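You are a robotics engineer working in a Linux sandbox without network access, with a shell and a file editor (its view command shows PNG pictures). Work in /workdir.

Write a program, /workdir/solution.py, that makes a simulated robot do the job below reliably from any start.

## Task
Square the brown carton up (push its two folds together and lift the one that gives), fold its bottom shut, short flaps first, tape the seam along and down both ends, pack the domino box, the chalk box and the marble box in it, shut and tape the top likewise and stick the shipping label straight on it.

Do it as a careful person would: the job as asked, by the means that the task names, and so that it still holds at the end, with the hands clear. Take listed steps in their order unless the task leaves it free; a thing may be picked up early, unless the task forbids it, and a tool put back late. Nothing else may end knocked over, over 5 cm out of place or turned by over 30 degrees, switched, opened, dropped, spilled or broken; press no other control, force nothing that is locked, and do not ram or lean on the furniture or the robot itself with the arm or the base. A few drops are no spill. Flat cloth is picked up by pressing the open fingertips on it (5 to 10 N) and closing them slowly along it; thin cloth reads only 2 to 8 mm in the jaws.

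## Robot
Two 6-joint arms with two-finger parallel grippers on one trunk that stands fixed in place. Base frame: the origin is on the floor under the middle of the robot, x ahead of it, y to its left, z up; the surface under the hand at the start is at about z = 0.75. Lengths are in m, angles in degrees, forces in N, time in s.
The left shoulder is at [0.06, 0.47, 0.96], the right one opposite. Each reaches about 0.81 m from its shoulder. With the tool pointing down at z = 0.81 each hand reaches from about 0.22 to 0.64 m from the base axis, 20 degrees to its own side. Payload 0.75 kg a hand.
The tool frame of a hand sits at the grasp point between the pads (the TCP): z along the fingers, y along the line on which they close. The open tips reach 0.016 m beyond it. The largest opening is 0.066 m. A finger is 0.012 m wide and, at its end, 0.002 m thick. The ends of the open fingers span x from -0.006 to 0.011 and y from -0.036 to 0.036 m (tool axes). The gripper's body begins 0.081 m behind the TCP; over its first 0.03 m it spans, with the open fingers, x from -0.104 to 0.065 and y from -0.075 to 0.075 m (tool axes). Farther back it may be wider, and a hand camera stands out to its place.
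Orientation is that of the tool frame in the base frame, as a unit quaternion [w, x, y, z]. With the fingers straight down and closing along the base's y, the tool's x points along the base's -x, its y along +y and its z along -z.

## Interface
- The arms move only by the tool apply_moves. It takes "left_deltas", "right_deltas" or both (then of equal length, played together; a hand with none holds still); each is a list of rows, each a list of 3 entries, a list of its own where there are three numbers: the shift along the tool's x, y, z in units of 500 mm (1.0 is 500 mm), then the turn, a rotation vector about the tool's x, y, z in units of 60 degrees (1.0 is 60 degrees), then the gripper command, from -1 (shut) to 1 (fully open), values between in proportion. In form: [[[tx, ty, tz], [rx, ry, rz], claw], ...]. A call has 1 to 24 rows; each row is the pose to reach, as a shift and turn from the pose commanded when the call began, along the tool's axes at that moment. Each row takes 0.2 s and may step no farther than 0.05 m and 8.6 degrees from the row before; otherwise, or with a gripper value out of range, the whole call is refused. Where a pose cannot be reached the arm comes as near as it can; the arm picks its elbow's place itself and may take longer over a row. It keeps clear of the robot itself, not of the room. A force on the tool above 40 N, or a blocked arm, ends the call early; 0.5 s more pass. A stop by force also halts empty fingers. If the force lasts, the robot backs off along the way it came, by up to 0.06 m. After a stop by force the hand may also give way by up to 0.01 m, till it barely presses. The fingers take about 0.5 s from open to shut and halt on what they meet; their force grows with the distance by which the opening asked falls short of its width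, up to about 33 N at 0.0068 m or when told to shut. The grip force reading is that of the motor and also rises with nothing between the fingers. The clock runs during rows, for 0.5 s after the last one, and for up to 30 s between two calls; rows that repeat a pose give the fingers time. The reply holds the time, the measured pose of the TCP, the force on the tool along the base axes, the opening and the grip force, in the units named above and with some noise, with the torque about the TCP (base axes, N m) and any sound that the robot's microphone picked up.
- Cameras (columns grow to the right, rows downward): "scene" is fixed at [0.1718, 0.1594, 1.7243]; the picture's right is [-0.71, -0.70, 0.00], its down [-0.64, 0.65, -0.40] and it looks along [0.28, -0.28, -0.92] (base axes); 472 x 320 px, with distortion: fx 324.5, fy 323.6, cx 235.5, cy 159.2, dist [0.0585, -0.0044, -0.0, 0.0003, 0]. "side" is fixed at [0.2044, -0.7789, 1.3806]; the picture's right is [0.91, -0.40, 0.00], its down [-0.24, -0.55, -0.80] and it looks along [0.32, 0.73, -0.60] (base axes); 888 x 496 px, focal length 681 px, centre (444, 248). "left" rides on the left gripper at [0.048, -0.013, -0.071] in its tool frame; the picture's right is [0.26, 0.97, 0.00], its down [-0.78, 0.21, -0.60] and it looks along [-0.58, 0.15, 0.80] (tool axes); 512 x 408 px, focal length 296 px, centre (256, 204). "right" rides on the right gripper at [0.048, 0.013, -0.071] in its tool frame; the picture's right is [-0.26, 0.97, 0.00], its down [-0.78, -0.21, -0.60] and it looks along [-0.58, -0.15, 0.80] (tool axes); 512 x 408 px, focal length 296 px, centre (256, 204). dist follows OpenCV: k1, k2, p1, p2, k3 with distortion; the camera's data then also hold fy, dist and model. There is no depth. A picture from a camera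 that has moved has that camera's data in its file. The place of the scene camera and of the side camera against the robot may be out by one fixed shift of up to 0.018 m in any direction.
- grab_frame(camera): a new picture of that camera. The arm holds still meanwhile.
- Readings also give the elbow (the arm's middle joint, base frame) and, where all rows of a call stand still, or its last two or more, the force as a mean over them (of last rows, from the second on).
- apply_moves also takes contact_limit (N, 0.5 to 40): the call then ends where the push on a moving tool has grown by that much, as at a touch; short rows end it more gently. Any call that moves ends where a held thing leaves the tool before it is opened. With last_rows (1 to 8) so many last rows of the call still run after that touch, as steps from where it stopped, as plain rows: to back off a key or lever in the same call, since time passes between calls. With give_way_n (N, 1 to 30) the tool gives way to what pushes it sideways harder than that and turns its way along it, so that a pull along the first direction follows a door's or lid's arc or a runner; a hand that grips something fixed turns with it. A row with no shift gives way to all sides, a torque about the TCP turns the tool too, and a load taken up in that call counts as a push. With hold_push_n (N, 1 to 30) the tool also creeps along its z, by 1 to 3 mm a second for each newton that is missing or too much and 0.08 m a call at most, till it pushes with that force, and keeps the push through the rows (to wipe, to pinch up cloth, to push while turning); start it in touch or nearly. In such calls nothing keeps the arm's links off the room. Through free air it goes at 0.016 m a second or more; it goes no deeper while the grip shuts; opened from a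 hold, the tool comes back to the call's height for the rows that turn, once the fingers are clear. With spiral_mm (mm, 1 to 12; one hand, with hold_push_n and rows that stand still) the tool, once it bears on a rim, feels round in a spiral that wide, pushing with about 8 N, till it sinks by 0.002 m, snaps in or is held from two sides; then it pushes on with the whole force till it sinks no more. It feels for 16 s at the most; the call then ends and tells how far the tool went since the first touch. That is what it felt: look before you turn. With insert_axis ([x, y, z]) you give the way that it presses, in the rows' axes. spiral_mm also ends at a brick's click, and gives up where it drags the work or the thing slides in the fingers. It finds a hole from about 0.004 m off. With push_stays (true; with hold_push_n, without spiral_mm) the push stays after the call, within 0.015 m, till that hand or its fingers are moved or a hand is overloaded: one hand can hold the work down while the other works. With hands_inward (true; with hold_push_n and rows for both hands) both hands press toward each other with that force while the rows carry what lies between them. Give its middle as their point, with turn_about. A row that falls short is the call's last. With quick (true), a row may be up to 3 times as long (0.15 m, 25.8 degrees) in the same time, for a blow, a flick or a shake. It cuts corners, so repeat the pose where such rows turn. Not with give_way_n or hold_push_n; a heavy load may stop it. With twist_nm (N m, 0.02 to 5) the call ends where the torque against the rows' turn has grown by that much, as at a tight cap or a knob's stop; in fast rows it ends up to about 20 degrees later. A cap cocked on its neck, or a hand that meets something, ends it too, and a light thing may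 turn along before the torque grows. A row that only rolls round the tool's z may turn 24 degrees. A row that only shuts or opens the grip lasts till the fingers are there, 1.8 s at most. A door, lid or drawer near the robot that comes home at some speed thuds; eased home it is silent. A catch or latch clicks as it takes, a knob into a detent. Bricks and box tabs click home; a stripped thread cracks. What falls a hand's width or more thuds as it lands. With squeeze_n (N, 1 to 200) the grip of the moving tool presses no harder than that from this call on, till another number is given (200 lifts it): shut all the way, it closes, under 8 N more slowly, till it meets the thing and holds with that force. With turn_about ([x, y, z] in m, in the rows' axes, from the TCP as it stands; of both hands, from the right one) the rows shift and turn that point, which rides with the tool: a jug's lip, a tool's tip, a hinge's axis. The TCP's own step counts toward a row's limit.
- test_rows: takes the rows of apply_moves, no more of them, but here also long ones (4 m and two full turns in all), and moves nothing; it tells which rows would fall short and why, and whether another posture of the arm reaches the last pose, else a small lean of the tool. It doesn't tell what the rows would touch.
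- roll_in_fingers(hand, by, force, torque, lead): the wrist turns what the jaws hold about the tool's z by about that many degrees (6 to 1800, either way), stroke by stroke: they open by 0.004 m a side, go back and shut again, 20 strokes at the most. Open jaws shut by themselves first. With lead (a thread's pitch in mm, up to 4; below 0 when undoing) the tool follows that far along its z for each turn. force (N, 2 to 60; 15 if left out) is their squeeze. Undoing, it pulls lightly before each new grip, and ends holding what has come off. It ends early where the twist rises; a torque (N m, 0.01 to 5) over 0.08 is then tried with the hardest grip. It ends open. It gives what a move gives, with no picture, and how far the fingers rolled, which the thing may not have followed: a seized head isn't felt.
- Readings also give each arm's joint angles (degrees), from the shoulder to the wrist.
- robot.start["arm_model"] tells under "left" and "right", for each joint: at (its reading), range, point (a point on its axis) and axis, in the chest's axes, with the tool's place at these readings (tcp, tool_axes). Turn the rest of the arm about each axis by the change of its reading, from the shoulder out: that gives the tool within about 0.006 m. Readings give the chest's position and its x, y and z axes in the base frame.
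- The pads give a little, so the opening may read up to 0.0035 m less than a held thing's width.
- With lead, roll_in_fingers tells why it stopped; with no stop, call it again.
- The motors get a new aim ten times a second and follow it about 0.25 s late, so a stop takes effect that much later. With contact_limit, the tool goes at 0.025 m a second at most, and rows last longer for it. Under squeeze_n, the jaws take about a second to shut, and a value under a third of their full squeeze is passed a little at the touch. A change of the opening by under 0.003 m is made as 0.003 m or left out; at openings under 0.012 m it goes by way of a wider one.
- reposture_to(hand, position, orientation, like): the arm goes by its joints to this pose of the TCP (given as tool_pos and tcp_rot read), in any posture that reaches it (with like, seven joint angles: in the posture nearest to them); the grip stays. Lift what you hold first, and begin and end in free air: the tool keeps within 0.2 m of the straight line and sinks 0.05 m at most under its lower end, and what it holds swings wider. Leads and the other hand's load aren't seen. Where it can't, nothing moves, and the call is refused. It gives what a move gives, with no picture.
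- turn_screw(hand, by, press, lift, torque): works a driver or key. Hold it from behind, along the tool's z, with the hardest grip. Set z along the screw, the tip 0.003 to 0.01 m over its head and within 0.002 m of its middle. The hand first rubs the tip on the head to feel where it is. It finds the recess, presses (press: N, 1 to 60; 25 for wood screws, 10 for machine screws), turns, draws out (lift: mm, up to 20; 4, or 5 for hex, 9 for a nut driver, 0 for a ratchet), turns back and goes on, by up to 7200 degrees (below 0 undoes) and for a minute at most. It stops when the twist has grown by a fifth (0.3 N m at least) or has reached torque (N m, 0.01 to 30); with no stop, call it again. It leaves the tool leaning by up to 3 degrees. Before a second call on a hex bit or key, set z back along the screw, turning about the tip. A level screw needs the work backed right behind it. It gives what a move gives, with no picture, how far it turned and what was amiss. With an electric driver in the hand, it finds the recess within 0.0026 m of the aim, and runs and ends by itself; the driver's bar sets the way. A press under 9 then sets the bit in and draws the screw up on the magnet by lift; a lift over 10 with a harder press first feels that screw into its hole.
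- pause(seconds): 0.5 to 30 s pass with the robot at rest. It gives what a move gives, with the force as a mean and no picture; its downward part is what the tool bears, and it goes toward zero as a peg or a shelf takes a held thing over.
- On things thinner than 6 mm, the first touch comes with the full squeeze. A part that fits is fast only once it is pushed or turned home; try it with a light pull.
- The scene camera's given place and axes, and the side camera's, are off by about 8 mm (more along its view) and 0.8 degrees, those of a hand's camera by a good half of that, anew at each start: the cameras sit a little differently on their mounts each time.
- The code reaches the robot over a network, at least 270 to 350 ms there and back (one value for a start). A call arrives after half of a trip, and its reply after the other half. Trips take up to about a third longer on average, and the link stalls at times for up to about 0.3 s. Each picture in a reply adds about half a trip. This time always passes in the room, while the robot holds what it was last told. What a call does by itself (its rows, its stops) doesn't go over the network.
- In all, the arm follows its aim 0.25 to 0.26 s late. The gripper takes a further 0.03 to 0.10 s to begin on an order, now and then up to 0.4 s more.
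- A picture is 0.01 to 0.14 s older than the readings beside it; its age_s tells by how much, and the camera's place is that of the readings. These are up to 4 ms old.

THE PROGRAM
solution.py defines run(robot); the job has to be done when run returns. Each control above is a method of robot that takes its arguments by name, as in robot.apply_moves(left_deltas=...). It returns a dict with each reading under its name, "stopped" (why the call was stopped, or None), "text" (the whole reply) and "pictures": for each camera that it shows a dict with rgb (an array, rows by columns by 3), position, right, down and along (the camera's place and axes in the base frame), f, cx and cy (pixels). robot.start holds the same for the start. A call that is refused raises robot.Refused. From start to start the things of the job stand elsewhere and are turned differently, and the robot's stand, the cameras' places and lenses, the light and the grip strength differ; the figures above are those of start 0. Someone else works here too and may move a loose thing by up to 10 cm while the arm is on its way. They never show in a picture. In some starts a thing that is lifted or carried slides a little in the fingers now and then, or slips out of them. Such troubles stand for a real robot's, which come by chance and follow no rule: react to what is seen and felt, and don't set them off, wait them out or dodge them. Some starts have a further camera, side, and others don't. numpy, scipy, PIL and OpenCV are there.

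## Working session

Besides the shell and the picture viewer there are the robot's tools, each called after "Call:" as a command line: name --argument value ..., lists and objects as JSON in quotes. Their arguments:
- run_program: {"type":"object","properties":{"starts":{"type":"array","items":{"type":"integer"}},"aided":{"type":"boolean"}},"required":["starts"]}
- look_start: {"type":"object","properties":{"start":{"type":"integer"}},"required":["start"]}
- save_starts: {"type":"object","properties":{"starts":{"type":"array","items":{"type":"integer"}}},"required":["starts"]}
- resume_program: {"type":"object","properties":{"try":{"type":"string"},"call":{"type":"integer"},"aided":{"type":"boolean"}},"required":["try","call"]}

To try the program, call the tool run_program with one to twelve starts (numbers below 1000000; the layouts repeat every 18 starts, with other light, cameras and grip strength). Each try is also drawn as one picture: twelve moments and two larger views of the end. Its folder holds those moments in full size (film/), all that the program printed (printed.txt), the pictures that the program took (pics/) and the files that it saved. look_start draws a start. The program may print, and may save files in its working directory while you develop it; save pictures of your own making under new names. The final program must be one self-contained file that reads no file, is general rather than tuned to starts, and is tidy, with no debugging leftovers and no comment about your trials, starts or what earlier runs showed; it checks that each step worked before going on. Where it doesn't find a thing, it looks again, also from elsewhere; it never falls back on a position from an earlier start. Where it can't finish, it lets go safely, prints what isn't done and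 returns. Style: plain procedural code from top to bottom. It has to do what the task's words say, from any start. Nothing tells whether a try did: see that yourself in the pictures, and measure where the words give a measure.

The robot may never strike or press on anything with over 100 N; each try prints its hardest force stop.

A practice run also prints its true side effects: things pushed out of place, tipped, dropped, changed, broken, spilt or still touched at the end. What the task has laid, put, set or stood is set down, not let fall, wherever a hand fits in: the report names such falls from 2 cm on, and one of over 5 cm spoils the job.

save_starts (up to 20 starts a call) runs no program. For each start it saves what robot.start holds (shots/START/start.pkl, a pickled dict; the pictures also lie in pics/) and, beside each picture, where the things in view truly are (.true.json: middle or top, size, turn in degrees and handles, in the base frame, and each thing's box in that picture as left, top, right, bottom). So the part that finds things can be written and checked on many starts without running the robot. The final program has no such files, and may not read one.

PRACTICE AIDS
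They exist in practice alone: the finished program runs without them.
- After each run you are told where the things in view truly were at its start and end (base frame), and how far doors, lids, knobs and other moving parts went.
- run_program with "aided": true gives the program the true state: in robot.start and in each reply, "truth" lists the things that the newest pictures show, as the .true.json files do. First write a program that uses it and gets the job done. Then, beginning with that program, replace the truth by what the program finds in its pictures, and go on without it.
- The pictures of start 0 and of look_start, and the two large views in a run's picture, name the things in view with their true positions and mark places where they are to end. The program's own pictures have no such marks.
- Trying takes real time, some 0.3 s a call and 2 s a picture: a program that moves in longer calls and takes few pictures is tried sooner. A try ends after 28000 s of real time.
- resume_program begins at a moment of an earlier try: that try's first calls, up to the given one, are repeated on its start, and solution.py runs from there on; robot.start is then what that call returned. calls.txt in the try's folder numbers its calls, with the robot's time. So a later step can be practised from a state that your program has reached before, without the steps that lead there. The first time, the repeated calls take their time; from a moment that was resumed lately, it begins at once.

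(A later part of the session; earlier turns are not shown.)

```bash
cd /workdir && cat dev/dbg_old.py | sed -n 1,200p | cut -c1-260; cat dev/u.py | cut -c1-220
```

```text
# ---- dev only
import pickle, os, time
np.set_printoptions(precision=4, suppress=True, linewidth=170)
DBG={'n':0,'T':{},'quiet':False}
START=int(os.getcwd().split('start')[-1]) if 'start' in os.getcwd() else -1
_call=call; _picture=picture
def call(name,**kw):
    r=_call(name,**kw); DBG['n']+=1
    if r.get('truth'):
        DBG['now']={t['name']:t for t in r['truth']}; DBG['T'].update(DBG['now'])
    if 'time' in r:
        extra=[l for l in r['text'].split('\n') if not l.startswith(('time','left_','right_','chest','left joints','right joints','stops so far'))]
        if extra and not DBG['quiet']: print('   >>',DBG['n'],[e[:150] for e in extra])
    return r
_play=play
def play(tracks,**o):
    ok=_play(tracks,**o)
    if ok:
        with open('log.pkl','ab') as f: pickle.dump({h:dict(q=read_joints(h),c=inverse(h,*S[h]['command'],near=read_joints(h)),F=S['read'][h+'_wrist_force'],T=S['read'][h+'_torque'],off=S[h]['offset']) for h in HANDS},f)
    return ok
def picture(hand):
    s=_picture(hand); pickle.dump(dict(s,n=DBG['n'],truth=DBG.get('now')),open('shot_%03d.pkl'%DBG['n'],'wb')); return s
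def mark(name):
    print('MARK',name,'call',DBG['n']); pickle.dump(({k:v for k,v in S.items() if k!='robot'},DBG),open(f'state_{name}.pkl','wb'))
def resume(robot,run,name):
    a,b=pickle.load(open(f'/workdir/runs/{run}/state_{name}.pkl','rb')); S.update(a); DBG.update(b); S['robot']=robot
    for h in HANDS:
        if 'push' not in S[h]: empty(h); S[h]['push']=np.zeros(3)
def truth_start(robot):
    DBG['now']={t['name']:t for t in robot.start.get('truth') or []}; DBG['T'].update(DBG['now'])
def show(tag='',hands='lr'):
    for h in HANDS:
        if h[0] in hands:
            p,R=pose(h); a=aim(h)
            print(DBG['n'],tag,h[0],np.round(p*1000).astype(int),'err',np.round((p-a[0])*1000,1),np.round(turn_of(R@a[1].T),1),'F',S['read'][h+'_wrist_force'],'gap',gap(h),S['read']['stopped'] or '')
def carton(tag=''):
    T=DBG['now']; s=' '.join(''.join(w[:2] for w in n.split()[2:])+'=%.0f'%t['now'] for n,t in sorted(T.items()) if 'now' in t)
    c=T.get('brown carton'); print('    carton',tag,(c['centre'],c['yaw'],c['tilt']) if c else None,s)
def side(): call('grab_frame',camera='side' if 'side' in DBG.get('cams',['side']) else 'scene')
def fixcal():
    for h in HANDS: S[h]['friction']=np.ones(6)
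def look_pose(hand,eye,target,down):
    Rc=axes_zy(np.array(target)-np.array(eye),np.array(down,float))@turn([-10,0,0]); R=Rc@S[hand]['mount'][1].T
    return np.array(eye)-R@S[hand]['mount'][0],R
DOWN=np.diag([-1.,1,-1])
def A(*v): return np.array(v,float)
def ctruth(T=None):
    """front wall centre, axes (u,v,w), theta, flaps from whatever truth parts are listed"""
    T=T or DBG['now']; P={n[13:]:t for n,t in T.items() if n.startswith('brown carton ') and 'pivot' in t}
    w=[P[n]['now'] for n in('left wall','right wall') if n in P]+[180-P[n]['now'] for n in('back wall',) if n in P]
    t=w[0] if w else DBG.get('theta',90); DBG['theta']=t
    e=A(-cosd(t),0,sind(t)); n=A(sind(t),0,cosd(t)); a=A(.11,0,.0015); b=A(-.11,0,.0015); U,V=X,Y
    M={'left wall':(a+.15*e,-V),'right wall':(b,-V),'back wall':(b+.15*e,-V)}
    for end,s in(('bottom',-1),('top',1)):
        M[f'front {end} flap']=(s*.0505*V,-s*U); M[f'back {end} flap']=(b+.15*e+A(.11,0,.00175)+s*.0505*V,s*U)
        M[f'left {end} flap']=(a+.075*e+n*.00175+s*.047*V,-s*e); M[f'right {end} flap']=(b+.075*e-n*.00175+s*.047*V,s*e)
    ks=[k for k in P if k in M]
    if len(ks)<2: return None
    # (u,v,w) is left-handed: mirror v to fit
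    F=A(1,-1,1); m=np.array([M[k][0]*F for k in ks]); d=np.array([P[k]['pivot'] for k in ks])
    H=(d-d.mean(0)).T@(m-m.mean(0))+0.01*sum(np.outer(P[k]['axis'],M[k][1]*F) for k in ks)
    Uu,_,Vt=np.linalg.svd(H); R=Uu@np.diag([1,1,np.linalg.det(Uu@Vt)])@Vt
    return d.mean(0)-R@m.mean(0),R*F,t,{''.join(x[0] if x not in('back','bottom') else x[:2] for x in k.split()[:2]):P[k]['now'] for k in ks if 'flap' in k}
def carton(tag=''):
    c=ctruth()
    if c is None: print('    carton',tag,'not listed'); return
    O,R,t,f=c; mid=O+R@A(-.075*cosd(t),0,.075*sind(t)+.0015)
    print('    carton',tag,'mid',np.round(mid*1000).astype(int),'u',np.round(R[:,0],2),'v',np.round(R[:,1],2),'th %.1f'%t,' '.join('%s=%.0f'%kv for kv in sorted(f.items())))
ramp=lambda t,a,b: float(np.clip((t-a)/(b-a),0,1))
def cframe():
    O,R,t,f=ctruth(); return O+R@A(-.075*cosd(t),0,.075*sind(t)+.0015),np.column_stack([R[:,0],R[:,2],R[:,1]])
def qs(tag=''): print('    q',tag,[np.round(joints(h)).astype(int).tolist() for h in HANDS])
BOX=A(.1135,.0785,.1255)
def turned_path(C,K,C1,K1,lift=0.035,n=18):
    spin=turn_of(K1@K.T); out=[(C+Z*lift*f,K) for f in(.3,.65,1)]
    for f in np.linspace(0,1,n)[1:]:
        T=turn(spin*f)@K; c=C+(C1-C)*f; c[2]=.75+lift+np.abs(T[2])@BOX; out.append((c,T))
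    return out
def short_pose(C,out,phi,yaw,r=0.05,lean=None):
    lean=30-16*ramp(phi,10,110) if lean is None else lean
    hinge=C+out*0.1118+Z*0.047; d=Z*cosd(phi)-out*sind(phi); n=out*cosd(phi)+Z*sind(phi)
    z=-Z*cosd(lean)-out*sind(lean); R=turn(z*yaw)@axes_zx(z,-out)
    return (*placed(hinge+d*r+n*(0.002+0.004*abs(cosd(phi))),R,(0.002,0,TIP)),-1.0)
def arcs(P,a,b,d,**k):
    T=[P(x) for x in np.linspace(a,b,int(abs(b-a)/d)+1)[1:]]; follow(**{h:[t[h] for t in T] for h in T[0]},**k)
def seam():
    if 'fake' in DBG: return DBG['fake']
    C,K=cframe(); t=K[:,0]*np.sign(K[:,0]@heading(160)); t=unit(t*A(1,1,0)); return C,t,np.cross(t,Z)
def on_flap(hinge,out,phi,r,off):
    return hinge+(Z*cosd(phi)-out*sind(phi))*r+(out*cosd(phi)+Z*sind(phi))*off
def goto(h,P,*then):
    W=postures(h,[P,*then])
    if not W: raise Failed(f'no posture {h} '+str([[(lambda q:None if q is None else np.round(q).astype(int).tolist())(inverse(h,x[0],x[1],near=A(0,0,0,0,b,0))) for x in ([P,*then][::max(1,len(then)//4)])] for b in(900,-900)]))
    reposture(h,W[0][0]); move(**{h:P})
def raised(P,d): return (P[0]+d,*P[1:3])

def expect(C,t): pass
GA=-0.048
ROLLER=A(-(0.1415-GA),-0.0335,-0.004)
def gunR(n,t):
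    a=-Z*cosd(n)+t*sind(n); b=-Z*sind(n)-t*cosd(n); return np.column_stack([-a,b,np.cross(-a,b)])
GUNPTS=np.array([(GA-a,b+0.017,z) for z in(-0.033,0.026) for a,b in [(.037+.0535*cosd(k),.009+.0535*sind(k)) for k in range(0,360,30)]+[(.1415+.012*cosd(k),-.0505+.012*sind(k)) for k in range(0,360,60)]+[(.13,-.0245),(0,-.035),(.07,-.05)]]+[(GA-a,b,z) for a in
def gun():
    g=DBG['now'].get('red tape gun')
    if not g: print('   no gun'); return
    p,R=pose('right'); c=R.T@(g['centre']-p); hd=R.T@(g['handles'][0]-p); d=c-hd
    print('    gun in tool',np.round(c*1000),np.round(hd*1000),'pivot %.0f inplane %.0f'%(np.degrees(np.arctan2(d[2],-d[0])),np.degrees(np.arcsin(d[1]/norm(d)))-10.3),[n for n in DBG['now'] if 'tape' in n and 'gun' not in n])

def leaning(t,w,along,across): return unit(-t*np.tan(np.radians(along))-w*np.tan(np.radians(across))-Z)
def flaps(): return ctruth()[3] if S['robot'] else {}
def real(): return S['robot'] is not None
def roller_true():
    g=DBG['now'].get('red tape gun')
    if not g: return None
    p,R=pose('right'); return ROLLER+R.T@(g['centre']-p)-A(-.048,.017,-.004)
def where(tag=''):
    r=roller_true(); C,t,w=seam(); p,R=pose('right')
    if r is None: print(tag,'no gun listed'); return
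    d=p+R@r-C; print(DBG['n'],tag,'roller u,w,z',np.round(A(d@t,d@w,d[2])*1000),'n %.0f'%np.degrees(np.arcsin(-R[:,0]@t)),'F',S['read']['right_wrist_force'],'T',S['read']['right_torque'],'gap',gap('right'),[n for n in DBG['now'] if 'tape' in n and 'gun' not in
def scene(): call('grab_frame',camera='scene')
def gun_frame():
    g=DBG['now'].get('red tape gun')
    if not g: return None
    p,R=pose('right'); d=unit(np.array(g['centre'])-g['handles'][0]); z=unit(R[:,2]-d*(d@R[:,2])); a=turn(z*10.3)@d
    return np.array(g['centre']),a,np.cross(-z,a),z
def where(tag=''):
    f=gun_frame(); C,t,w=seam(); p,R=pose('right')
    if f is None: print(tag,'no gun listed'); return
    G,a,b,z=f; C,K=cframe(); up=K[:,2]*np.sign(K[2,2]); t=K[:,0]*np.sign(K[:,0]@t); d=G+a*.1415-b*.0505-C; ax=R[:,0]*np.sign(R[:,0]@a)
    print(DBG['n'],tag,'roller',np.round(A(d@t,d@w,d@up)*1000),'n %.0f gun %.0f piv %.0f'%(np.degrees(np.arcsin(ax@t)),np.degrees(np.arcsin(a@t)),np.degrees(np.arcsin(a@R[:,2]))),'err',np.round(A(t,w,Z)@(p-aim('right')[0])*1000),'F',np.round(A(t,w,Z)@S['read']
def roller_true():
    G,a,b,z=gun_frame(); p,R=pose('right'); return R.T@(G+a*.1415-b*.0505-p)
GA=-0.046
def gunR(n,t):
    a=-Z*cosd(n)+t*sind(n); b=-Z*sind(n)-t*cosd(n); return np.column_stack([a,-b,np.cross(b,a)])
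def gpt(a,b,z=0): return A(a-GA,-(b+0.017),z-0.006)
ROLLER=gpt(.1415,-.0505)
GUNPTS=np.array([gpt(a,b,z) for z in(-0.029,0.029) for a,b in [(.037+.0535*cosd(k),.009+.0535*sind(k)) for k in range(0,360,30)]+[(.1415+.012*cosd(k),-.0505+.012*sind(k)) for k in range(0,360,60)]+[(.13,-.0245),(0,-.035),(.07,-.05)]]+[gpt(a,b,z) for a in(-.153
def gun(tag=''):
    f=gun_frame()
    if f is None: print('   no gun'); return
    G,a,b,z=f; p,R=pose('right'); g=DBG['now']['red tape gun']
    print('    gun',tag,'grip point off',np.round((R.T@(G+a*GA-b*.017-p))*1000),'pivot %.0f inplane %.0f'%(np.degrees(np.arcsin(a@R[:,2])),np.degrees(np.arcsin(a@R[:,1]))),'tilt',g['tilt'],'foot',g['foot_top_z'][0],'gap',gap('right'),'F',S['read']['right_wrist
import os,sys
for f in sorted(os.listdir('/workdir/src')):
    if f.endswith('.py') and f[0]!='z': exec(open('/workdir/src/'+f).read())
import pickle,glob
np.set_printoptions(precision=4, suppress=True, linewidth=170)
def A(*v): return np.array(v,float)
def shots_of(run): return [pickle.load(open(f,'rb')) for f in sorted(glob.glob(f'/workdir/runs/{run}/shot_*.pkl'))]
def state(run,name):
    a,b=pickle.load(open(f'/workdir/runs/{run}/state_{name}.pkl','rb')); S.update(a); return b
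def rect(s,O,a,b,na,nb,res):
    i,j=np.meshgrid(np.arange(na),np.arange(nb)); m=project(s,O+i[...,None]*res*a+j[...,None]*res*b).astype(np.float32)
    return cv2.remap(s['rgb'],m[...,0],m[...,1],cv2.INTER_CUBIC)
def save(ims,cols=None,name='a'):
    cols=cols or len(ims); H=max(i.shape[0] for i in ims); W=max(i.shape[1] for i in ims); M=np.zeros(((len(ims)+cols-1)//cols*H,cols*W,3),np.uint8)
    for k,i in enumerate(ims):
        if i.ndim==2: i=np.dstack([i]*3)
        M[k//cols*H:k//cols*H+i.shape[0],k%cols*W:k%cols*W+i.shape[1]]=i
    cv2.imwrite(f'/workdir/v/{name}.png',M[:,:,::-1])
import json
def layout(k):
    T={}
    for f in sorted(glob.glob(f'/workdir/shots/{k}/pics/*.true.json')):
        for t in json.load(open(f))['things']: T.setdefault(t['name'],t)
    return T
def draw(shot,shapes,others=(),scale=1.0,mask=True):
    im=shot['rgb'].copy()
    if mask: im[free_view(shot)==0]//=2
    im=cv2.resize(im,None,fx=scale,fy=scale,interpolation=cv2.INTER_CUBIC)
    for sh,col in zip(shapes,[(255,0,255),(0,255,255),(255,255,0),(0,0,255)]*5):
        for a,b in (project(shot,sh[0][in_sight(shot,sh,others)])+.5)*scale-.5:
            if max(abs(a).max(),abs(b).max())<3000: cv2.line(im,tuple((a*16).astype(int)),tuple(((a+(b-a)*.5)*16).astype(int)),col,1,cv2.LINE_AA,4)
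    return im
def finger_masks(s):
    p,R=s['tool']; f=FINGER+[0,s['gap']/2,0]; return [p+f@R.T,p+(f*[1,-1,1])@R.T]
```

```bash
cd /workdir && for e in 23 29 30; do echo "=== e$e"; cat dev/e$e.py | cut -c1-260; done
```

```text
=== e23
def run(robot):
    resume(robot,'027_start1','square'); DBG['quiet']=False; C,K=cframe(); h='right'
    z=(K[:,2]*cosd(25)+K[:,0]*sind(25))*cosd(8)-Z*sind(8); R=axes_zy(z,-Z); p=C+K@A(0,.0765,-.1075)
    rel=A(0,.0765,-.1075),K.T@axes_zy(z*A(1,1,0),-Z)
    u=heading(148-180); K1=np.column_stack([u,np.cross(-Z,u),-Z]); C1=A(.40,-.14,.75+.1255)
    path=[(c+k@rel[0],k@rel[1]) for c,k in turned_path(C,K,C1,K1,n=20)]
    goto(h,(p-z*0.05+Z*0.06,R,claw(0.04)),*path)
    move(right=(p-z*0.05,R)); move(right=(p,R),step=0.015,hold=1); set_grip(h,-1,hold=4); follow(right=path)
    move(right=(C1+K1@rel[0]-Z*0.001,K1@rel[1]),step=0.008,hold=1)
    set_grip(h,claw(0.03)); shift(h,Z*0.08); carton(); mark('stand'); expect(C1,-u); C,t,w=seam()
    RR=axes_zx(w*sind(40)-Z*cosd(40)-t*0.1,t); s=-np.sign(RR[2,1])
    def right(phi,g=0.066):
        return (*placed(on_flap(C-t*0.112+Z*0.047,-t,phi,0.055,0.002+0.009*max(0,cosd(phi)))+w*0.060,RR,(0.0025,s*(g/2+0.001),TIP)),claw(g))
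    RL=axes_zx(-t*cosd(46)-Z*sind(46),-Z)
    def left(phi):
        return (*placed(on_flap(C+t*0.112+Z*0.047,t,phi,0.055-0.011*ramp(phi,30,90),0.002)-w*0.005,RL,(0.007,0,TIP)),-1.0)
    RA=axes_zx(turn(-Z*35)@(-t*cosd(50)-Z*sind(50)),-Z); sa=-np.sign(RA[:,1]@w)
    def flapA(phi,r=0.06): return (*placed(on_flap(C+w*0.0765+Z*0.0505,w,phi,r,0.002)+t*0.085,RA,(0.007,sa*0.035,TIP)),1.0)
    goto('right',raised(right(-15),Z*0.04-t*0.01),right(90)); goto('left',raised(left(-15),Z*0.05+t*0.02),left(90),flapA(40),flapA(90))
    P=lambda phi: dict(left=left(phi),right=right(phi))
    move(**P(-15),step=0.02); show('ready'); qs(); side()
    arcs(P,-15,50,5,hold=1); show('50'); carton()
    arcs(P,50,97,5,hold=1); show('97'); carton(); side()
    follow(right=[right(97,g) for g in np.linspace(0.066,0.014,9)],hold=2); show('closed'); carton(); side(); mark('trapped')
    shift('left',-RL[:,2]*0.08+Z*0.02); carton()
    move(left=raised(flapA(25),Z*0.05+t*0.06))
    move(left=raised(flapA(25),Z*0.02+w*0.01))
    move(left=flapA(40),step=0.008,hold=1); show('takeover'); carton(); qs(); side()
    p,R=aim('right'); move(right=(p-R[:,2]*0.09,R,claw(0.02)),step=0.015); carton()
    arcs(lambda phi: dict(left=flapA(phi)),40,92,5,hold=1); show('A'); carton(); side(); mark('A')
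    RB=axes_zx(w*cosd(50)-Z*sind(50),t)
    def flapB(phi): return (*placed(on_flap(C-w*0.0765+Z*0.0505,-w,phi,0.055,0.003)-t*0.05,RB,(0.002,0,TIP)),-1.0)
    move(right=raised(flapB(-20),Z*0.07))
    move(right=flapB(-15),step=0.02)
    arcs(lambda phi: dict(right=flapB(phi)),-15,93,5,hold=1); show('B'); carton(); side()
    shift('left',-w*0.043,step=0.005,hold=1); shift('left',-Z*0.003,hold=1); show('over'); carton()
    shift('right',Z*0.1-w*0.08); carton(); side(); qs(); mark('shut')
    G=A(0.358,-0.389,0.785); a=heading(10); b=np.cross(Z,a); DBG['load']=None
    P=G+a*GA-b*0.017-Z*0.004; R=axes_zx(-Z,-a)
    R1=gunR(-55,t); N=ROLLER+A(0,0,0.029); N0=P+R@N; path=[placed(N0+Z*0.012*np.sqrt(1-Rk[2,2]**2),Rk,N) for _,Rk in between((P,R),(P,R1),18)]
    over=placed(C-t*0.15+Z*0.11,gunR(5,t),ROLLER)
    goto('right',(P+Z*0.15,R,1.0),*path,*between(path[-1],over,5)); move(right=(P,R),step=0.02); set_grip('right',-1,hold=4); gun(); DBG['load']=GUNPTS
    follow(right=path); gun()
    shift('right',Z*0.22)
    move(right=over); show('over'); gun(); side(); mark('gun')
=== e29
def edge_press(hinge,out,back,phi):
    pitch=90-13*ramp(phi,35,55)-25*ramp(phi,76,92); s=0.022-0.040*ramp(phi,48,76)
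    R=axes_zx(-back*sind(pitch)-Z*cosd(pitch),-Z)
    at=on_flap(hinge,out,max(phi,0),0.075+min(s,0),0.002)+out*0.075*sind(max(-phi,0))+Z*0.005*ramp(-phi,0,15)
    push=(-Z*4.2-out*1.5*(1-ramp(phi,35,60)))*ramp(phi,-5,22)
    return (*placed(at,R,(0.008+0.3*max(s,0),0,TIP-max(s,0))),-1.0,push)
def run(robot):
    resume(robot,'036_start1','stand'); C,t,w=seam()
    def shortpush(out,phi): return -(out*cosd(phi)+Z*sind(phi))*3*ramp(phi,0,30)
    def right(phi):
        R=axes_zy(leaning(t,w,-8-12*ramp(phi,20,90),-15),t)
        return (*placed(on_flap(C-t*0.112+Z*0.047,-t,phi,0.056,0.002)+w*0.018,R,(0.0025,-0.033,TIP)),1.0,shortpush(-t,phi))
    RL=axes_zx(leaning(t,w,46,0),-Z)
    def left(phi):
        return (*placed(on_flap(C+t*0.112+Z*0.047,t,phi,0.056-0.016*ramp(phi,50,100),0.002)+w*0.018,RL,(0.007,0,TIP)),-1.0,shortpush(t,phi))
    RH=axes_zy(leaning(t,w,-20,-15),t)
    def both(u,up,dw=0,F=0): return (*placed(C+t*u+w*(0.010+dw)+Z*(0.049+up),RH,(0.0025,0.034,TIP)),1.0,-Z*F)
    flapA=lambda phi: edge_press(C+w*0.0765+Z*0.0505+t*0.075,w,unit(w+t*0.5),phi)
    flapB=lambda phi: edge_press(C-w*0.0765+Z*0.0505-t*0.02,-w,unit(-w-t*0.4),phi)
    goto('right',raised(right(-15),Z*0.04),right(90),both(0.047,0)); goto('left',raised(left(-15),Z*0.05+t*0.02),left(90))
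    P=lambda phi: dict(left=left(phi),right=right(phi))
    move(**P(-15),step=0.02)
    arcs(P,-15,50,5,hold=1); carton()
    if abs(ctruth()[2]-90)>6: return
    arcs(P,50,100,4,hold=1); show('100'); carton()
    move(right=both(0.030,0.004,0.004,3),step=0.005)
    move(right=both(0.047,-0.013,0,5.5),step=0.005,hold=1); show('both','r'); carton()
    move(left=raised(left(100),Z*0.09+t*0.07))
    goto('left',raised(flapA(-20),Z*0.04+w*0.01),*[flapA(k) for k in range(0,91,10)]); move(left=flapA(-20),step=0.015); carton(); mark('held')
    if min(flaps().get('lbo',90),flaps().get('rbo',90))<88: return
    arcs(lambda phi: dict(left=flapA(phi)),-20,28,4,hold=1); show('A28','l'); carton()
    arcs(lambda phi: dict(left=flapA(phi)),28,50,4,hold=1); show('A50'); carton(); side()
    if flaps().get('fbo',50)<38: return
    move(right=both(0.04,0.05,-0.008),step=0.01); move(right=both(0.03,0.13,-0.04)); carton()
    arcs(lambda phi: dict(left=flapA(phi)),50,75,4,hold=1); show('A75','l'); carton()
    arcs(lambda phi: dict(left=flapA(phi)),75,90,3); shift('left',0*Z,-Z*9,hold=1); show('A','l'); carton(); mark('A')
    if flaps().get('fbo',90)<84: return
    C,t,w=seam()
    goto('right',raised(flapB(-20),Z*0.05-w*0.01),*[flapB(k) for k in range(0,91,10)]); move(right=flapB(-20),step=0.015)
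    arcs(lambda phi: dict(right=flapB(phi)),-20,50,4,hold=1); show('B50','r'); carton()
    arcs(lambda phi: dict(right=flapB(phi)),50,90,4); shift('right',0*Z,-Z*6,hold=1); show('B'); carton(); side(); mark('B')
=== e30
def edge_press(hinge,out,back,phi,pitch,s):
    R=axes_zx(-back*sind(pitch)-Z*cosd(pitch),-Z)
    at=on_flap(hinge,out,max(phi,0),0.075,0.002)+out*0.075*sind(max(-phi,0))+Z*0.005*ramp(-phi,0,15)
    push=(-Z*5-out*1.5*(1-ramp(phi,45,70)))*ramp(phi,-5,22)
    return (*placed(at,R,(0.008+0.3*s,0,TIP-s)),-1.0,push)
def run(robot):
    resume(robot,'043_start1','held'); C,t,w=seam()
    RH=axes_zy(leaning(t,w,-20,-15),t)
    def both(u,up,dw=0,F=0): return (*placed(C+t*u+w*(0.010+dw)+Z*(0.049+up),RH,(0.0025,0.034,TIP)),1.0,-Z*F)
    flapA=lambda phi: edge_press(C+w*0.0765+Z*0.0505+t*0.085,w,unit(w+t*0.65),phi,90-14*ramp(phi,45,70),0.022)
    flapB=lambda phi: edge_press(C-w*0.0765+Z*0.0505+t*0.09,-w,unit(w+t*0.65),phi,57+14*ramp(phi,45,85),0.035)
    move(left=flapA(-20),step=0.015)
    arcs(lambda phi: dict(left=flapA(phi)),-20,55,4,hold=1); show('A55'); carton()
    if flaps().get('fbo',50)<38: return
    move(right=both(0.04,0.05,-0.008),step=0.01); move(right=both(0.02,0.11,-0.01)); carton()
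    arcs(lambda phi: dict(left=flapA(phi)),55,86,4,hold=1); show('A','l'); carton(); side()
    if flaps().get('fbo',90)<78: return
    C,t,w=seam()
    RV=axes_zy(leaning(t,w,-15,-10),t); onA=(*placed(C-t*0.07+w*0.035+Z*0.0523,RV,(0.0025,0,TIP)),-1.0)
    move(right=raised(onA,Z*0.09)); move(right=raised(onA,Z*0.008),step=0.02); move(right=(*onA,-Z*11),step=0.003,hold=1); show('onA','r'); carton(); mark('A')
    shift('left',Z*0.12)
    move(left=raised(flapB(-10),Z*0.03)); move(left=flapB(-10),step=0.01); qs()
    arcs(lambda phi: dict(left=flapB(phi)),-10,50,4,hold=1); show('B50','l'); carton()
    arcs(lambda phi: dict(left=flapB(phi)),50,90,4); shift('left',0*Z,-Z*10,hold=1); show('B'); carton(); side()
    shift('right',Z*0.12-w*0.05); show('alone','l'); carton(); side(); mark('B')
```

```bash
cd /workdir && for e in 26 35 36 37 38; do echo "=== e$e"; cat dev/e$e.py | cut -c1-330; done
```

```text
=== e26
def leaning(t,w,along,across): return unit(-t*np.tan(np.radians(along))-w*np.tan(np.radians(across))-Z)
def run(robot):
    resume(robot,'036_start1','stand'); C,t,w=seam()
    def right(phi):
        R=axes_zy(leaning(t,w,-8-12*ramp(phi,20,90),-15),t)
        return (*placed(on_flap(C-t*0.112+Z*0.047,-t,phi,0.056,0.002)+w*0.022,R,(0.0025,-0.033,TIP)),1.0)
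    RL=axes_zx(leaning(t,w,46,0),-Z)
    def left(phi):
        return (*placed(on_flap(C+t*0.112+Z*0.047,t,phi,0.056-0.016*ramp(phi,50,100),0.002)+w*0.022,RL,(0.007,0,TIP)),-1.0)
    RH=axes_zy(leaning(t,w,-20,-15),t)
    def both(u,up,dw=0): return (*placed(C+t*u+w*(0.017+dw)+Z*(0.049+up),RH,(0.0025,0.034,TIP)),1.0)
    RA=axes_zx(turn(-Z*35)@(-t*cosd(45)-Z*sind(45)),-Z); sa=-np.sign(RA[:,1]@w)
    def flapA(phi,r=0.06,g=1.0): return (*placed(on_flap(C+w*0.0765+Z*0.0505,w,phi,r,0.002)+t*0.07,RA,(0.007,sa*0.035,TIP)),g)
    goto('right',raised(right(-15),Z*0.04),right(90),both(0.047,0)); goto('left',raised(left(-15),Z*0.05+t*0.02),left(90),flapA(0),flapA(90))
    P=lambda phi: dict(left=left(phi),right=right(phi))
    move(**P(-15),step=0.02); show('ready'); qs()
    arcs(P,-15,50,5,hold=1); carton()
    if abs(ctruth()[2]-90)>6: return
    arcs(P,50,104,4,hold=1); show('104'); carton(); side()
    move(right=both(0.030,0.004,0.002),step=0.005); carton()
    move(right=both(0.047,-0.016),step=0.005,hold=1); show('both','r'); carton()
    move(left=raised(left(104),Z*0.07+t*0.09)); carton()
    move(left=raised(flapA(-15),Z*0.04+t*0.03))
    move(left=flapA(-15),step=0.015); show('held','r'); carton(); side(); mark('held')
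    f=ctruth()[3]
    if min(f.get('lbo',90),f.get('rbo',90))<86 and 'robot' in S and S['robot']: return
    arcs(lambda phi: dict(left=flapA(phi)),-15,42,5,hold=1); show('A42'); carton(); side()
    if ctruth()[3].get('fbo',40)<28 and S['robot']: return
    move(right=both(0.047,0.05,-0.004),step=0.01); move(right=both(0.04,0.12,-0.03)); carton()
    arcs(lambda phi: dict(left=flapA(phi)),42,94,5,hold=1); show('A','l'); carton(); side(); mark('A')
=== e35
def run(robot):
    resume(robot,'044_start1','B'); C,t,w=seam()
    G=A(0.358,-0.389,0.785); a=heading(10); b=np.cross(Z,a)
    P=G+a*GA-b*0.017-Z*0.006; R0=axes_zx(-Z,a); R=turn(a*11)@R0
    R1=gunR(-62,heading(155)); N=gpt(.1415,-.058,.029); N0=P+R0@N
    path=[placed(N0+Z*0.010*np.sqrt(1-Rk[2,2]**2),Rk,N) for _,Rk in between((P,R),(P,R1),18)]
    over=placed(C-t*0.15+Z*0.13,gunR(10,t),ROLLER)
    shift('right',Z*0.05)
    goto('right',(P-R[:,2]*0.09,R,claw(0.05)),(P,R),*path)
    move(right=(P,R),step=0.02,hold=1); gun('open'); set_grip('right',-1,hold=4); gun('shut'); picture('right'); call('pause',seconds=4); gun('wait'); picture('right')
    S['right'].update(load=GUNPTS,point=ROLLER)
    for k in(0,6,12): follow(right=path[k:k+6]); gun(k); picture('right')
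    S['right'].update(weight=(Z*4.5,gpt(.027,0)))
    move(right=(path[-1][0]+Z*0.12,gunR(-75,heading(155)))); gun('lifted'); qs()
    swing_joints({'right':(A(-5,-12,112,90,35,120),-1.0)}); swing_joints({'right':(A(0,-12,105,90,20,-90),-1.0)}); gun('high')
    reposture('right',A(0,-12,105,-90,-20,90)); gun('flipped'); qs()
    swing(right=over); show('over'); gun(); where(); side(); qs(); picture('right'); mark('gun')
    U,H=0.1135+0.012,0.0525+0.012
    def at(u,z,n,F=0*Z): return (*placed(C+t*u+Z*z,gunR(n,t),ROLLER),-1.0,F)
    if real(): return
    move(right=at(-U,0,15)); move(right=at(-U,H,15)); move(right=at(0,H,-30)); move(right=at(U,H,-60)); move(right=at(U,0,-64)); move(right=at(U,0,-30))
=== e36
def run(robot):
    resume(robot,'044_start1','B'); C,t,w=seam(); DBG['n']=129
    S['right'].update(load=GUNPTS,point=ROLLER,weight=(Z*4.5,gpt(.027,0)),grip=-1.0)
    if real(): S['read']=robot.start; sync('right')
    else: S['right']['aim']=A(0,-12,105,90,20,-90)
    over=placed(C-t*0.15+Z*0.13,gunR(10,t),ROLLER)
    for q in((0,-12,102,0,16,0),(0,-12,102,0,-16,0),(0,-12,105,-85,-40,88)):
        print(swing_joints({'right':(A(*q),-1.0)})); qs(); gun()
    swing(right=over); show('over'); gun(); where(); side(); qs(); picture('right'); mark('gun')
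=== e37
def run(robot):
    resume(robot,'051_start1','gun'); C,t,w=seam()
    RO=roller_true() if real() else ROLLER; S['right']['point']=RO; print(RO)
    def at(u,z,n,F=0*Z): return (*placed(C+t*u+Z*z,gunR(n,t)@turn(Y*5),RO),-1.0,F)
    U,H=0.1135+0.012,0.0525+0.012
    move(right=at(-U-0.012,0.0,14),step=0.02,hold=1); where('near')
    move(right=at(-U,0.0,14,t*8),step=0.003,hold=2); where('press')
    move(right=at(-U,H-0.012,14,t*8),step=0.006); where('up')
    move(right=at(-U+0.004,H+0.006,14,t*6),step=0.004); where('corner')
    move(right=at(-U+0.034,H+0.003,12),step=0.004); where('over')
    move(right=at(-U+0.034,H,8,-Z*7),step=0.004); where('press')
    move(right=at(-0.01,H,-22,-Z*8),step=0.008); where('mid'); carton()
    if real() and (gun_frame()[0]-C)@t<-0.03: return
    shift('left',Z*0.05+w*0.06+t*0.02); carton(); mark('mid')
    RL=axes_zx(leaning(t,w,10,48),-Z); onA=(*placed(C+t*0.0+w*0.060+Z*0.0523,RL,(0.007,0,TIP)),-1.0)
    goto('left',raised(onA,Z*0.04+w*0.03),onA); move(left=raised(onA,Z*0.005),step=0.02); move(left=(*onA,-Z*12),step=0.003,hold=1); show('onA','l'); carton()
    move(right=at(0.06,H,-45,-Z*9),step=0.008); where('60')
    move(right=at(U-0.012,H,-56,-Z*8),step=0.008,hold=1); where('end'); carton(); side(); mark('end')
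    move(right=at(U,H-0.006,-56,-Z*4-t*2),step=0.004); where('corner')
    move(right=at(U,H-0.02,-56,-t*6),step=0.004); where('round')
    move(right=at(U,0.0,-56,-t*6),step=0.006,hold=1); where('down'); carton(); side(); scene(); mark('down')
    for n in(-48,-40,-32,-24):
        move(right=at(U,0.0,n,-t*5),step=0.006,hold=1); where('cut')
    side()
    move(right=at(U+0.03,0.0,-30),step=0.006,hold=1); where('off'); carton(); side(); scene()
=== e38
def run(robot):
    resume(robot,'053_start1','end'); C,t,w=seam()
    RO=roller_true() if real() else ROLLER; S['right']['point']=RO; print(RO)
    def at(u,z,n,F=0*Z): return (*placed(C+t*u+Z*z,gunR(n,t)@turn(Y*5),RO),-1.0,F)
    U,H=0.1135+0.012,0.0525+0.012
    move(right=at(U+0.008,H-0.004,-54),step=0.004); where('corner')
    move(right=at(U+0.006,H-0.026,-54),step=0.004); where('round')
    move(right=at(U,H-0.026,-54,-t*10),step=0.003); where('press')
    move(right=at(U,-0.008,-54,-t*10),step=0.006,hold=1); where('down'); carton(); side(); scene(); mark('down')
    for n in(-48,-42,-36,-30):
        move(right=at(U,-0.008,n,-t*9),step=0.006,hold=1); where('cut')
        cut=real() and 'snap' in S['read']['text']
        if cut: break
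    side()
    move(right=at(U+0.03,0.0,-30),step=0.006,hold=1); where('off'); carton()
    if real() and not cut: return
    move(right=at(U+0.01,0.11,-25)); shift('left',Z*0.08+w*0.06+t*0.06); mark('cut')
    swing(left=(A(.36,.15,1.1),axes_zx(leaning(t,w,10,35),-Z)))
    for q in((0,-12,102,0,-16,0),(0,-12,102,0,16,0),(-10,-12,122,90,55,130)): swing_joints({'right':(A(*q),-1.0)})
    scene(); side()
    G=A(0.358,-0.389,0.785); a=heading(10); b=np.cross(Z,a)
    P=G+a*(GA+0.004)-b*0.017-Z*0.003; R0=axes_zx(-Z,a); R=turn(a*11)@R0
    R1=gunR(-62,heading(155)); N=gpt(.1415,-.058,.029); N0=P+R0@N
    path=[placed(N0+Z*0.010*np.sqrt(1-Rk[2,2]**2),Rk,N) for _,Rk in between((P,R),(P,R1),18)]
    swing(right=(path[-1][0]+Z*0.10,gunR(-75,heading(155)))); move(right=path[-1],step=0.02); gun('down')
    S['right']['weight']=(0*Z,0*Z)
    follow(right=path[::-1]+[(P,R)],hold=1); gun('laid'); set_grip('right',claw(0.05),hold=3); gun('open'); empty('right')
    move(right=(P-R[:,2]*0.1,R)); mark('back')
    set_grip('left',1.0); goto('left',look_pose('left',C+t*0.2+Z*0.13+w*0.03,C+t*0.11+Z*0.02,Z)); picture('left')
    goto('right',look_pose('right',C-t*0.17+Z*0.14-w*0.08,C-t*0.11+Z*0.02,w)); picture('right')
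```

```bash
cd /workdir && for e in 40 41 42; do echo "=== e$e"; cat dev/e$e.py | cut -c1-330; done; grep -n "GUNPTS=" dev/dbg_old.py | tail -1 | cut -c1-600
```

```text
=== e40
def run(robot):
    resume(robot,'055_start1','back'); C,t,w=seam()
    P0=C+t*0.055+Z*0.035; P1=A(.47,-.13,0); h0=yaw_of(t)
    corners=np.array([t*a+Z*b for a in(-.1685,.0585) for b in(-.1605,.017)])
    def hands(P,a,out,F,w):
        RL=turn(w*a)@axes_zx(-w,-Z); RR=axes_zx(w*cosd(8)-Z*sind(8),-Z)
        return dict(left=(*placed(P+w*(0.0785+out),RL,(0.002,0,TIP+0.001)),1.0,-w*F),right=(*placed(P-w*(0.0785+out),RR,(0.002,0,TIP+0.001)),-1.0,w*F))
    def at(a,lift,out=0,F=9):
        P=P0+(P1-P0)*a/90; P[2]=0.75+lift-(corners@turn(w*a).T)[:,2].min(); return hands(P,a,out,F,turn(Z*(180-h0)*a/90)@w)
    for h in HANDS: goto(h,raised(at(0,0,0.03,0)[h],Z*0.1),*[at(a,0.02)[h] for a in range(0,91,15)])
    move(**at(0,0,0.02,0)); move(**at(0,0,0,0),step=0.006); move(**at(0,0),step=0.0006,hold=1); show('squeeze'); carton()
    move(**at(0,0.02),step=0.005); carton()
    for a in(0,30,60): arcs(lambda a:at(a,0.02),a,a+30,5); show(a+30); carton(); side()
    move(**at(90,-0.002),step=0.005,hold=1); show('down'); carton()
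    move(**at(90,-0.002,0.003,0),step=0.001); move(**at(90,0,0.03,0)); carton(); mark('end')
    if real() and abs(cframe()[1][2,0])<0.95: return
    t,w=-X,Y
    for h in HANDS: shift(h,Z*0.13-SIDE[h]*w*0.03)
    swing(left=(A(.36,.2,1.1),axes_zx(-Z-Y*0.4,-X)))
    C2=cframe()[0] if real() else P1+t*0.035+Z*.8635
    z=(-t*cosd(25)+w*sind(25)); R=axes_zy(z*cosd(8)-Z*sind(8),-Z); R0=axes_zy(z,-Z); rel=t*0.104+Z*0.112
    t1=heading(165); T1=turn(Z*(165-yaw_of(t)))@turn(w*90); C1=A(.41,-.16,.75+.0525)
    box=np.array([t*a+w*b+Z*c for a in(-.0525,.1255) for b in(-.0785,.0785) for c in(-.1135,.1135)])
    path=[(C2+rel+Z*0.03*f,R0) for f in(.3,.65,1)]
    for f in np.linspace(0,1,18)[1:]:
        T=turn(turn_of(T1)*f); c=C2+(C1-C2)*f; c[2]=.78-(box@T.T)[:,2].min(); path.append((c+T@rel,T@R0))
    p=C2+rel
    goto('right',(p-z*0.05+Z*0.06,R,claw(0.04)),*path)
    move(right=(p-z*0.05,R)); move(right=(p,R),step=0.015,hold=1); set_grip('right',-1,hold=4); show('pinched','r'); carton()
    follow(right=path[:10]); carton(); side(); follow(right=path[10:]); carton()
    move(right=(C1+T1@rel-Z*0.001,T1@R0),step=0.008,hold=1); carton()
    set_grip('right',claw(0.03)); shift('right',Z*0.08); carton(); side(); qs(); mark('up')
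=== e41
def run(robot):
    resume(robot,'057_start1','up'); C,t,w=seam()
    def flare(h,phi):
        out=-SIDE[h]*w; back=unit(out+t*(0.6 if h=='left' else 0.3)); R=axes_zx(-back*sind(48)-Z*cosd(48),-Z); s=0.022
        at=on_flap(C+out*0.0765+Z*0.0505+t*0.01,-out,phi,0.075,0.002)+Z*0.006*ramp(-phi,0,12)
        return (*placed(at,R,(0.008+0.3*s,0,TIP-s)),-1.0,(-Z*4+out*2*(1-ramp(phi,45,70)))*ramp(phi,-5,22))
    P=lambda phi:{h:flare(h,phi) for h in HANDS}
    shift('right',Z*0.05)
    for h in HANDS: goto(h,raised(flare(h,-10),Z*0.05),*[flare(h,k) for k in range(0,91,15)])
    move(**P(-10),step=0.012); carton()
    arcs(P,-10,40,5,hold=1); show('40'); carton(); side()
    arcs(P,40,85,5,hold=1); show('85'); carton(); side()
    arcs(lambda phi:{h:flare(h,phi)[:3] for h in HANDS},85,30,6); move(**{h:raised(flare(h,30),Z*0.07) for h in HANDS}); carton(); mark('flared')
    if real() and max(flaps().get('ft',-50),flaps().get('bat',-50))>-20: return
    C,t,w=seam()
    items=[(A(.273,.247,.79),-98,.034,0.030,0,0.007,0.005),(A(.361,.214,.784),-91,.028,0.033,0,0.041,0.0),(A(.375,.323,.801),-87,.045,-0.071,25,0.007,0)]
    M=A(.245,.04,.75); park=(A(.33,-.33,1.05),DOWN,1.0); swing(right=park)
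    for k,(top,yaw,H,u,lean,floor,off) in enumerate(items):
        M=A(.30,.03,.75) if lean else A(.255,.04,.75); R=axes_zx(-Z,-heading(yaw)); p=top+Z*(TIP-0.016); RM=axes_zx(-Z,-X)
        goto('left',(p+Z*0.07,R,1.0),*between((p,R),(M+Z*H,RM),5)); move(left=(p,R),step=0.015,hold=1); set_grip('left',-1,hold=6,squeeze_n=12); show('grip','l')
        shift('left',Z*0.05,step=0.02); move(left=(M+Z*(H+0.05),RM)); move(left=(M+Z*(H-0.001),RM),step=0.012,hold=1); set_grip('left',1.0); shift('left',Z*0.08); swing(left=(A(.3,.3,.98),DOWN))
        name=['domino box','chalk box','marble box'][k]
        it=DBG['now'].get(name); print(it and (it['centre'],it['yaw'])); c=A(*it['centre'][:2],.75) if it and real() else M
        R=axes_zx(-Z*cosd(lean)+X*sind(lean),-X); G=placed(c+Z*(H-0.012)+X*off,R,(0.002,0,TIP))
        T=turn(Z*(yaw_of(t)-180)); base=C-Z*0.0525; at=lambda u,z: placed(base+t*u+Z*(z+H-0.012),T@R,(0.002,0,TIP))
        goto('right',(G[0]+Z*0.15,R,1.0),G,at(u,0.2),at(u,floor)); move(right=G,step=0.02,hold=1); set_grip('right',-1,hold=6,squeeze_n=12); show('grip','r')
        shift('right',Z*0.19); u0=0.018 if lean==0 else -0.05; move(right=at(u0,0.19)); picture('right'); move(right=at(u0,0.075),step=0.015,hold=1); show('in','r'); carton()
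        move(right=at(u,0.07),step=0.005); move(right=at(u,floor-0.002),step=0.008,hold=1); show('down','r'); side()
        set_grip('right',claw(gap('right')+0.011) if real() else 1.0,hold=3); move(right=at((u+u0)/2,0.08),step=0.012); move(right=at(u0,0.2)); picture('right'); carton()
        it=DBG['now'].get(name)
        if it: print(name,np.round(A(t,w,Z)@(it['centre']-base)*1000),it['yaw'],it['tilt'])
        swing(right=park)
    scene(); mark('packed')
=== e42
def run(robot):
    resume(robot,'058_start1','packed'); C,t,w=seam()
    L=A(.487,.228,.831); f=heading(-5); s=np.cross(Z,f)
    goto('left',look_pose('left',L-f*0.02+Z*0.15,L-f*0.0,f)); picture('left')
    goto('left',look_pose('left',L-f*0.14+Z*0.075,L-f*0.03,Z)); picture('left')
    def grip(d,up,pitch,g):
        R=axes_zy(f*cosd(pitch)-Z*sind(pitch),Z); return (*placed(L+f*(-0.057+d)+Z*up,R,(0.002,0,TIP)),g)
    def lab(tag):
        print(tag,np.round(pose('left')[0]*1000),S['read']['left_wrist_force'],gap('left'),[{k:v for k,v in x.items() if k in('name','centre','yaw','tilt','size')} for n,x in DBG['now'].items() if 'label' in n and 'feeder' not in n])
    g=claw(0.035)
    goto('left',grip(-0.03,0.03,25,g),grip(0.012,0,25,g)); move(left=grip(-0.015,0.002,22,g),hold=1); picture('left'); move(left=grip(0.014,-0.003,22,g),step=0.008,hold=1); lab('at'); picture('left'); side()
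    set_grip('left',-1,hold=4,squeeze_n=200); lab('shut'); picture('left'); mark('pinched')
    for k in range(3):
        move(left=grip(0.014-0.01*(k+1),0.015*(k+1),22,-1),step=0.005,hold=1); lab(k); picture('left'); side()
    move(left=grip(-0.06,0.08,22,-1),step=0.008,hold=1); lab('free'); picture('left'); side(); mark('peeled')
140:GUNPTS=np.array([gpt(a,b,z) for z in(-0.029,0.029) for a,b in [(.037+.0535*cosd(k),.009+.0535*sind(k)) for k in range(0,360,30)]+[(.1415+.012*cosd(k),-.0505+.012*sind(k)) for k in range(0,360,60)]+[(.13,-.0245),(0,-.035),(.07,-.05)]]+[gpt(a,b,z) for a in(-.153,-.12,-.09) for b in(-.029,-.005) for z in(-.014,.014)])
```

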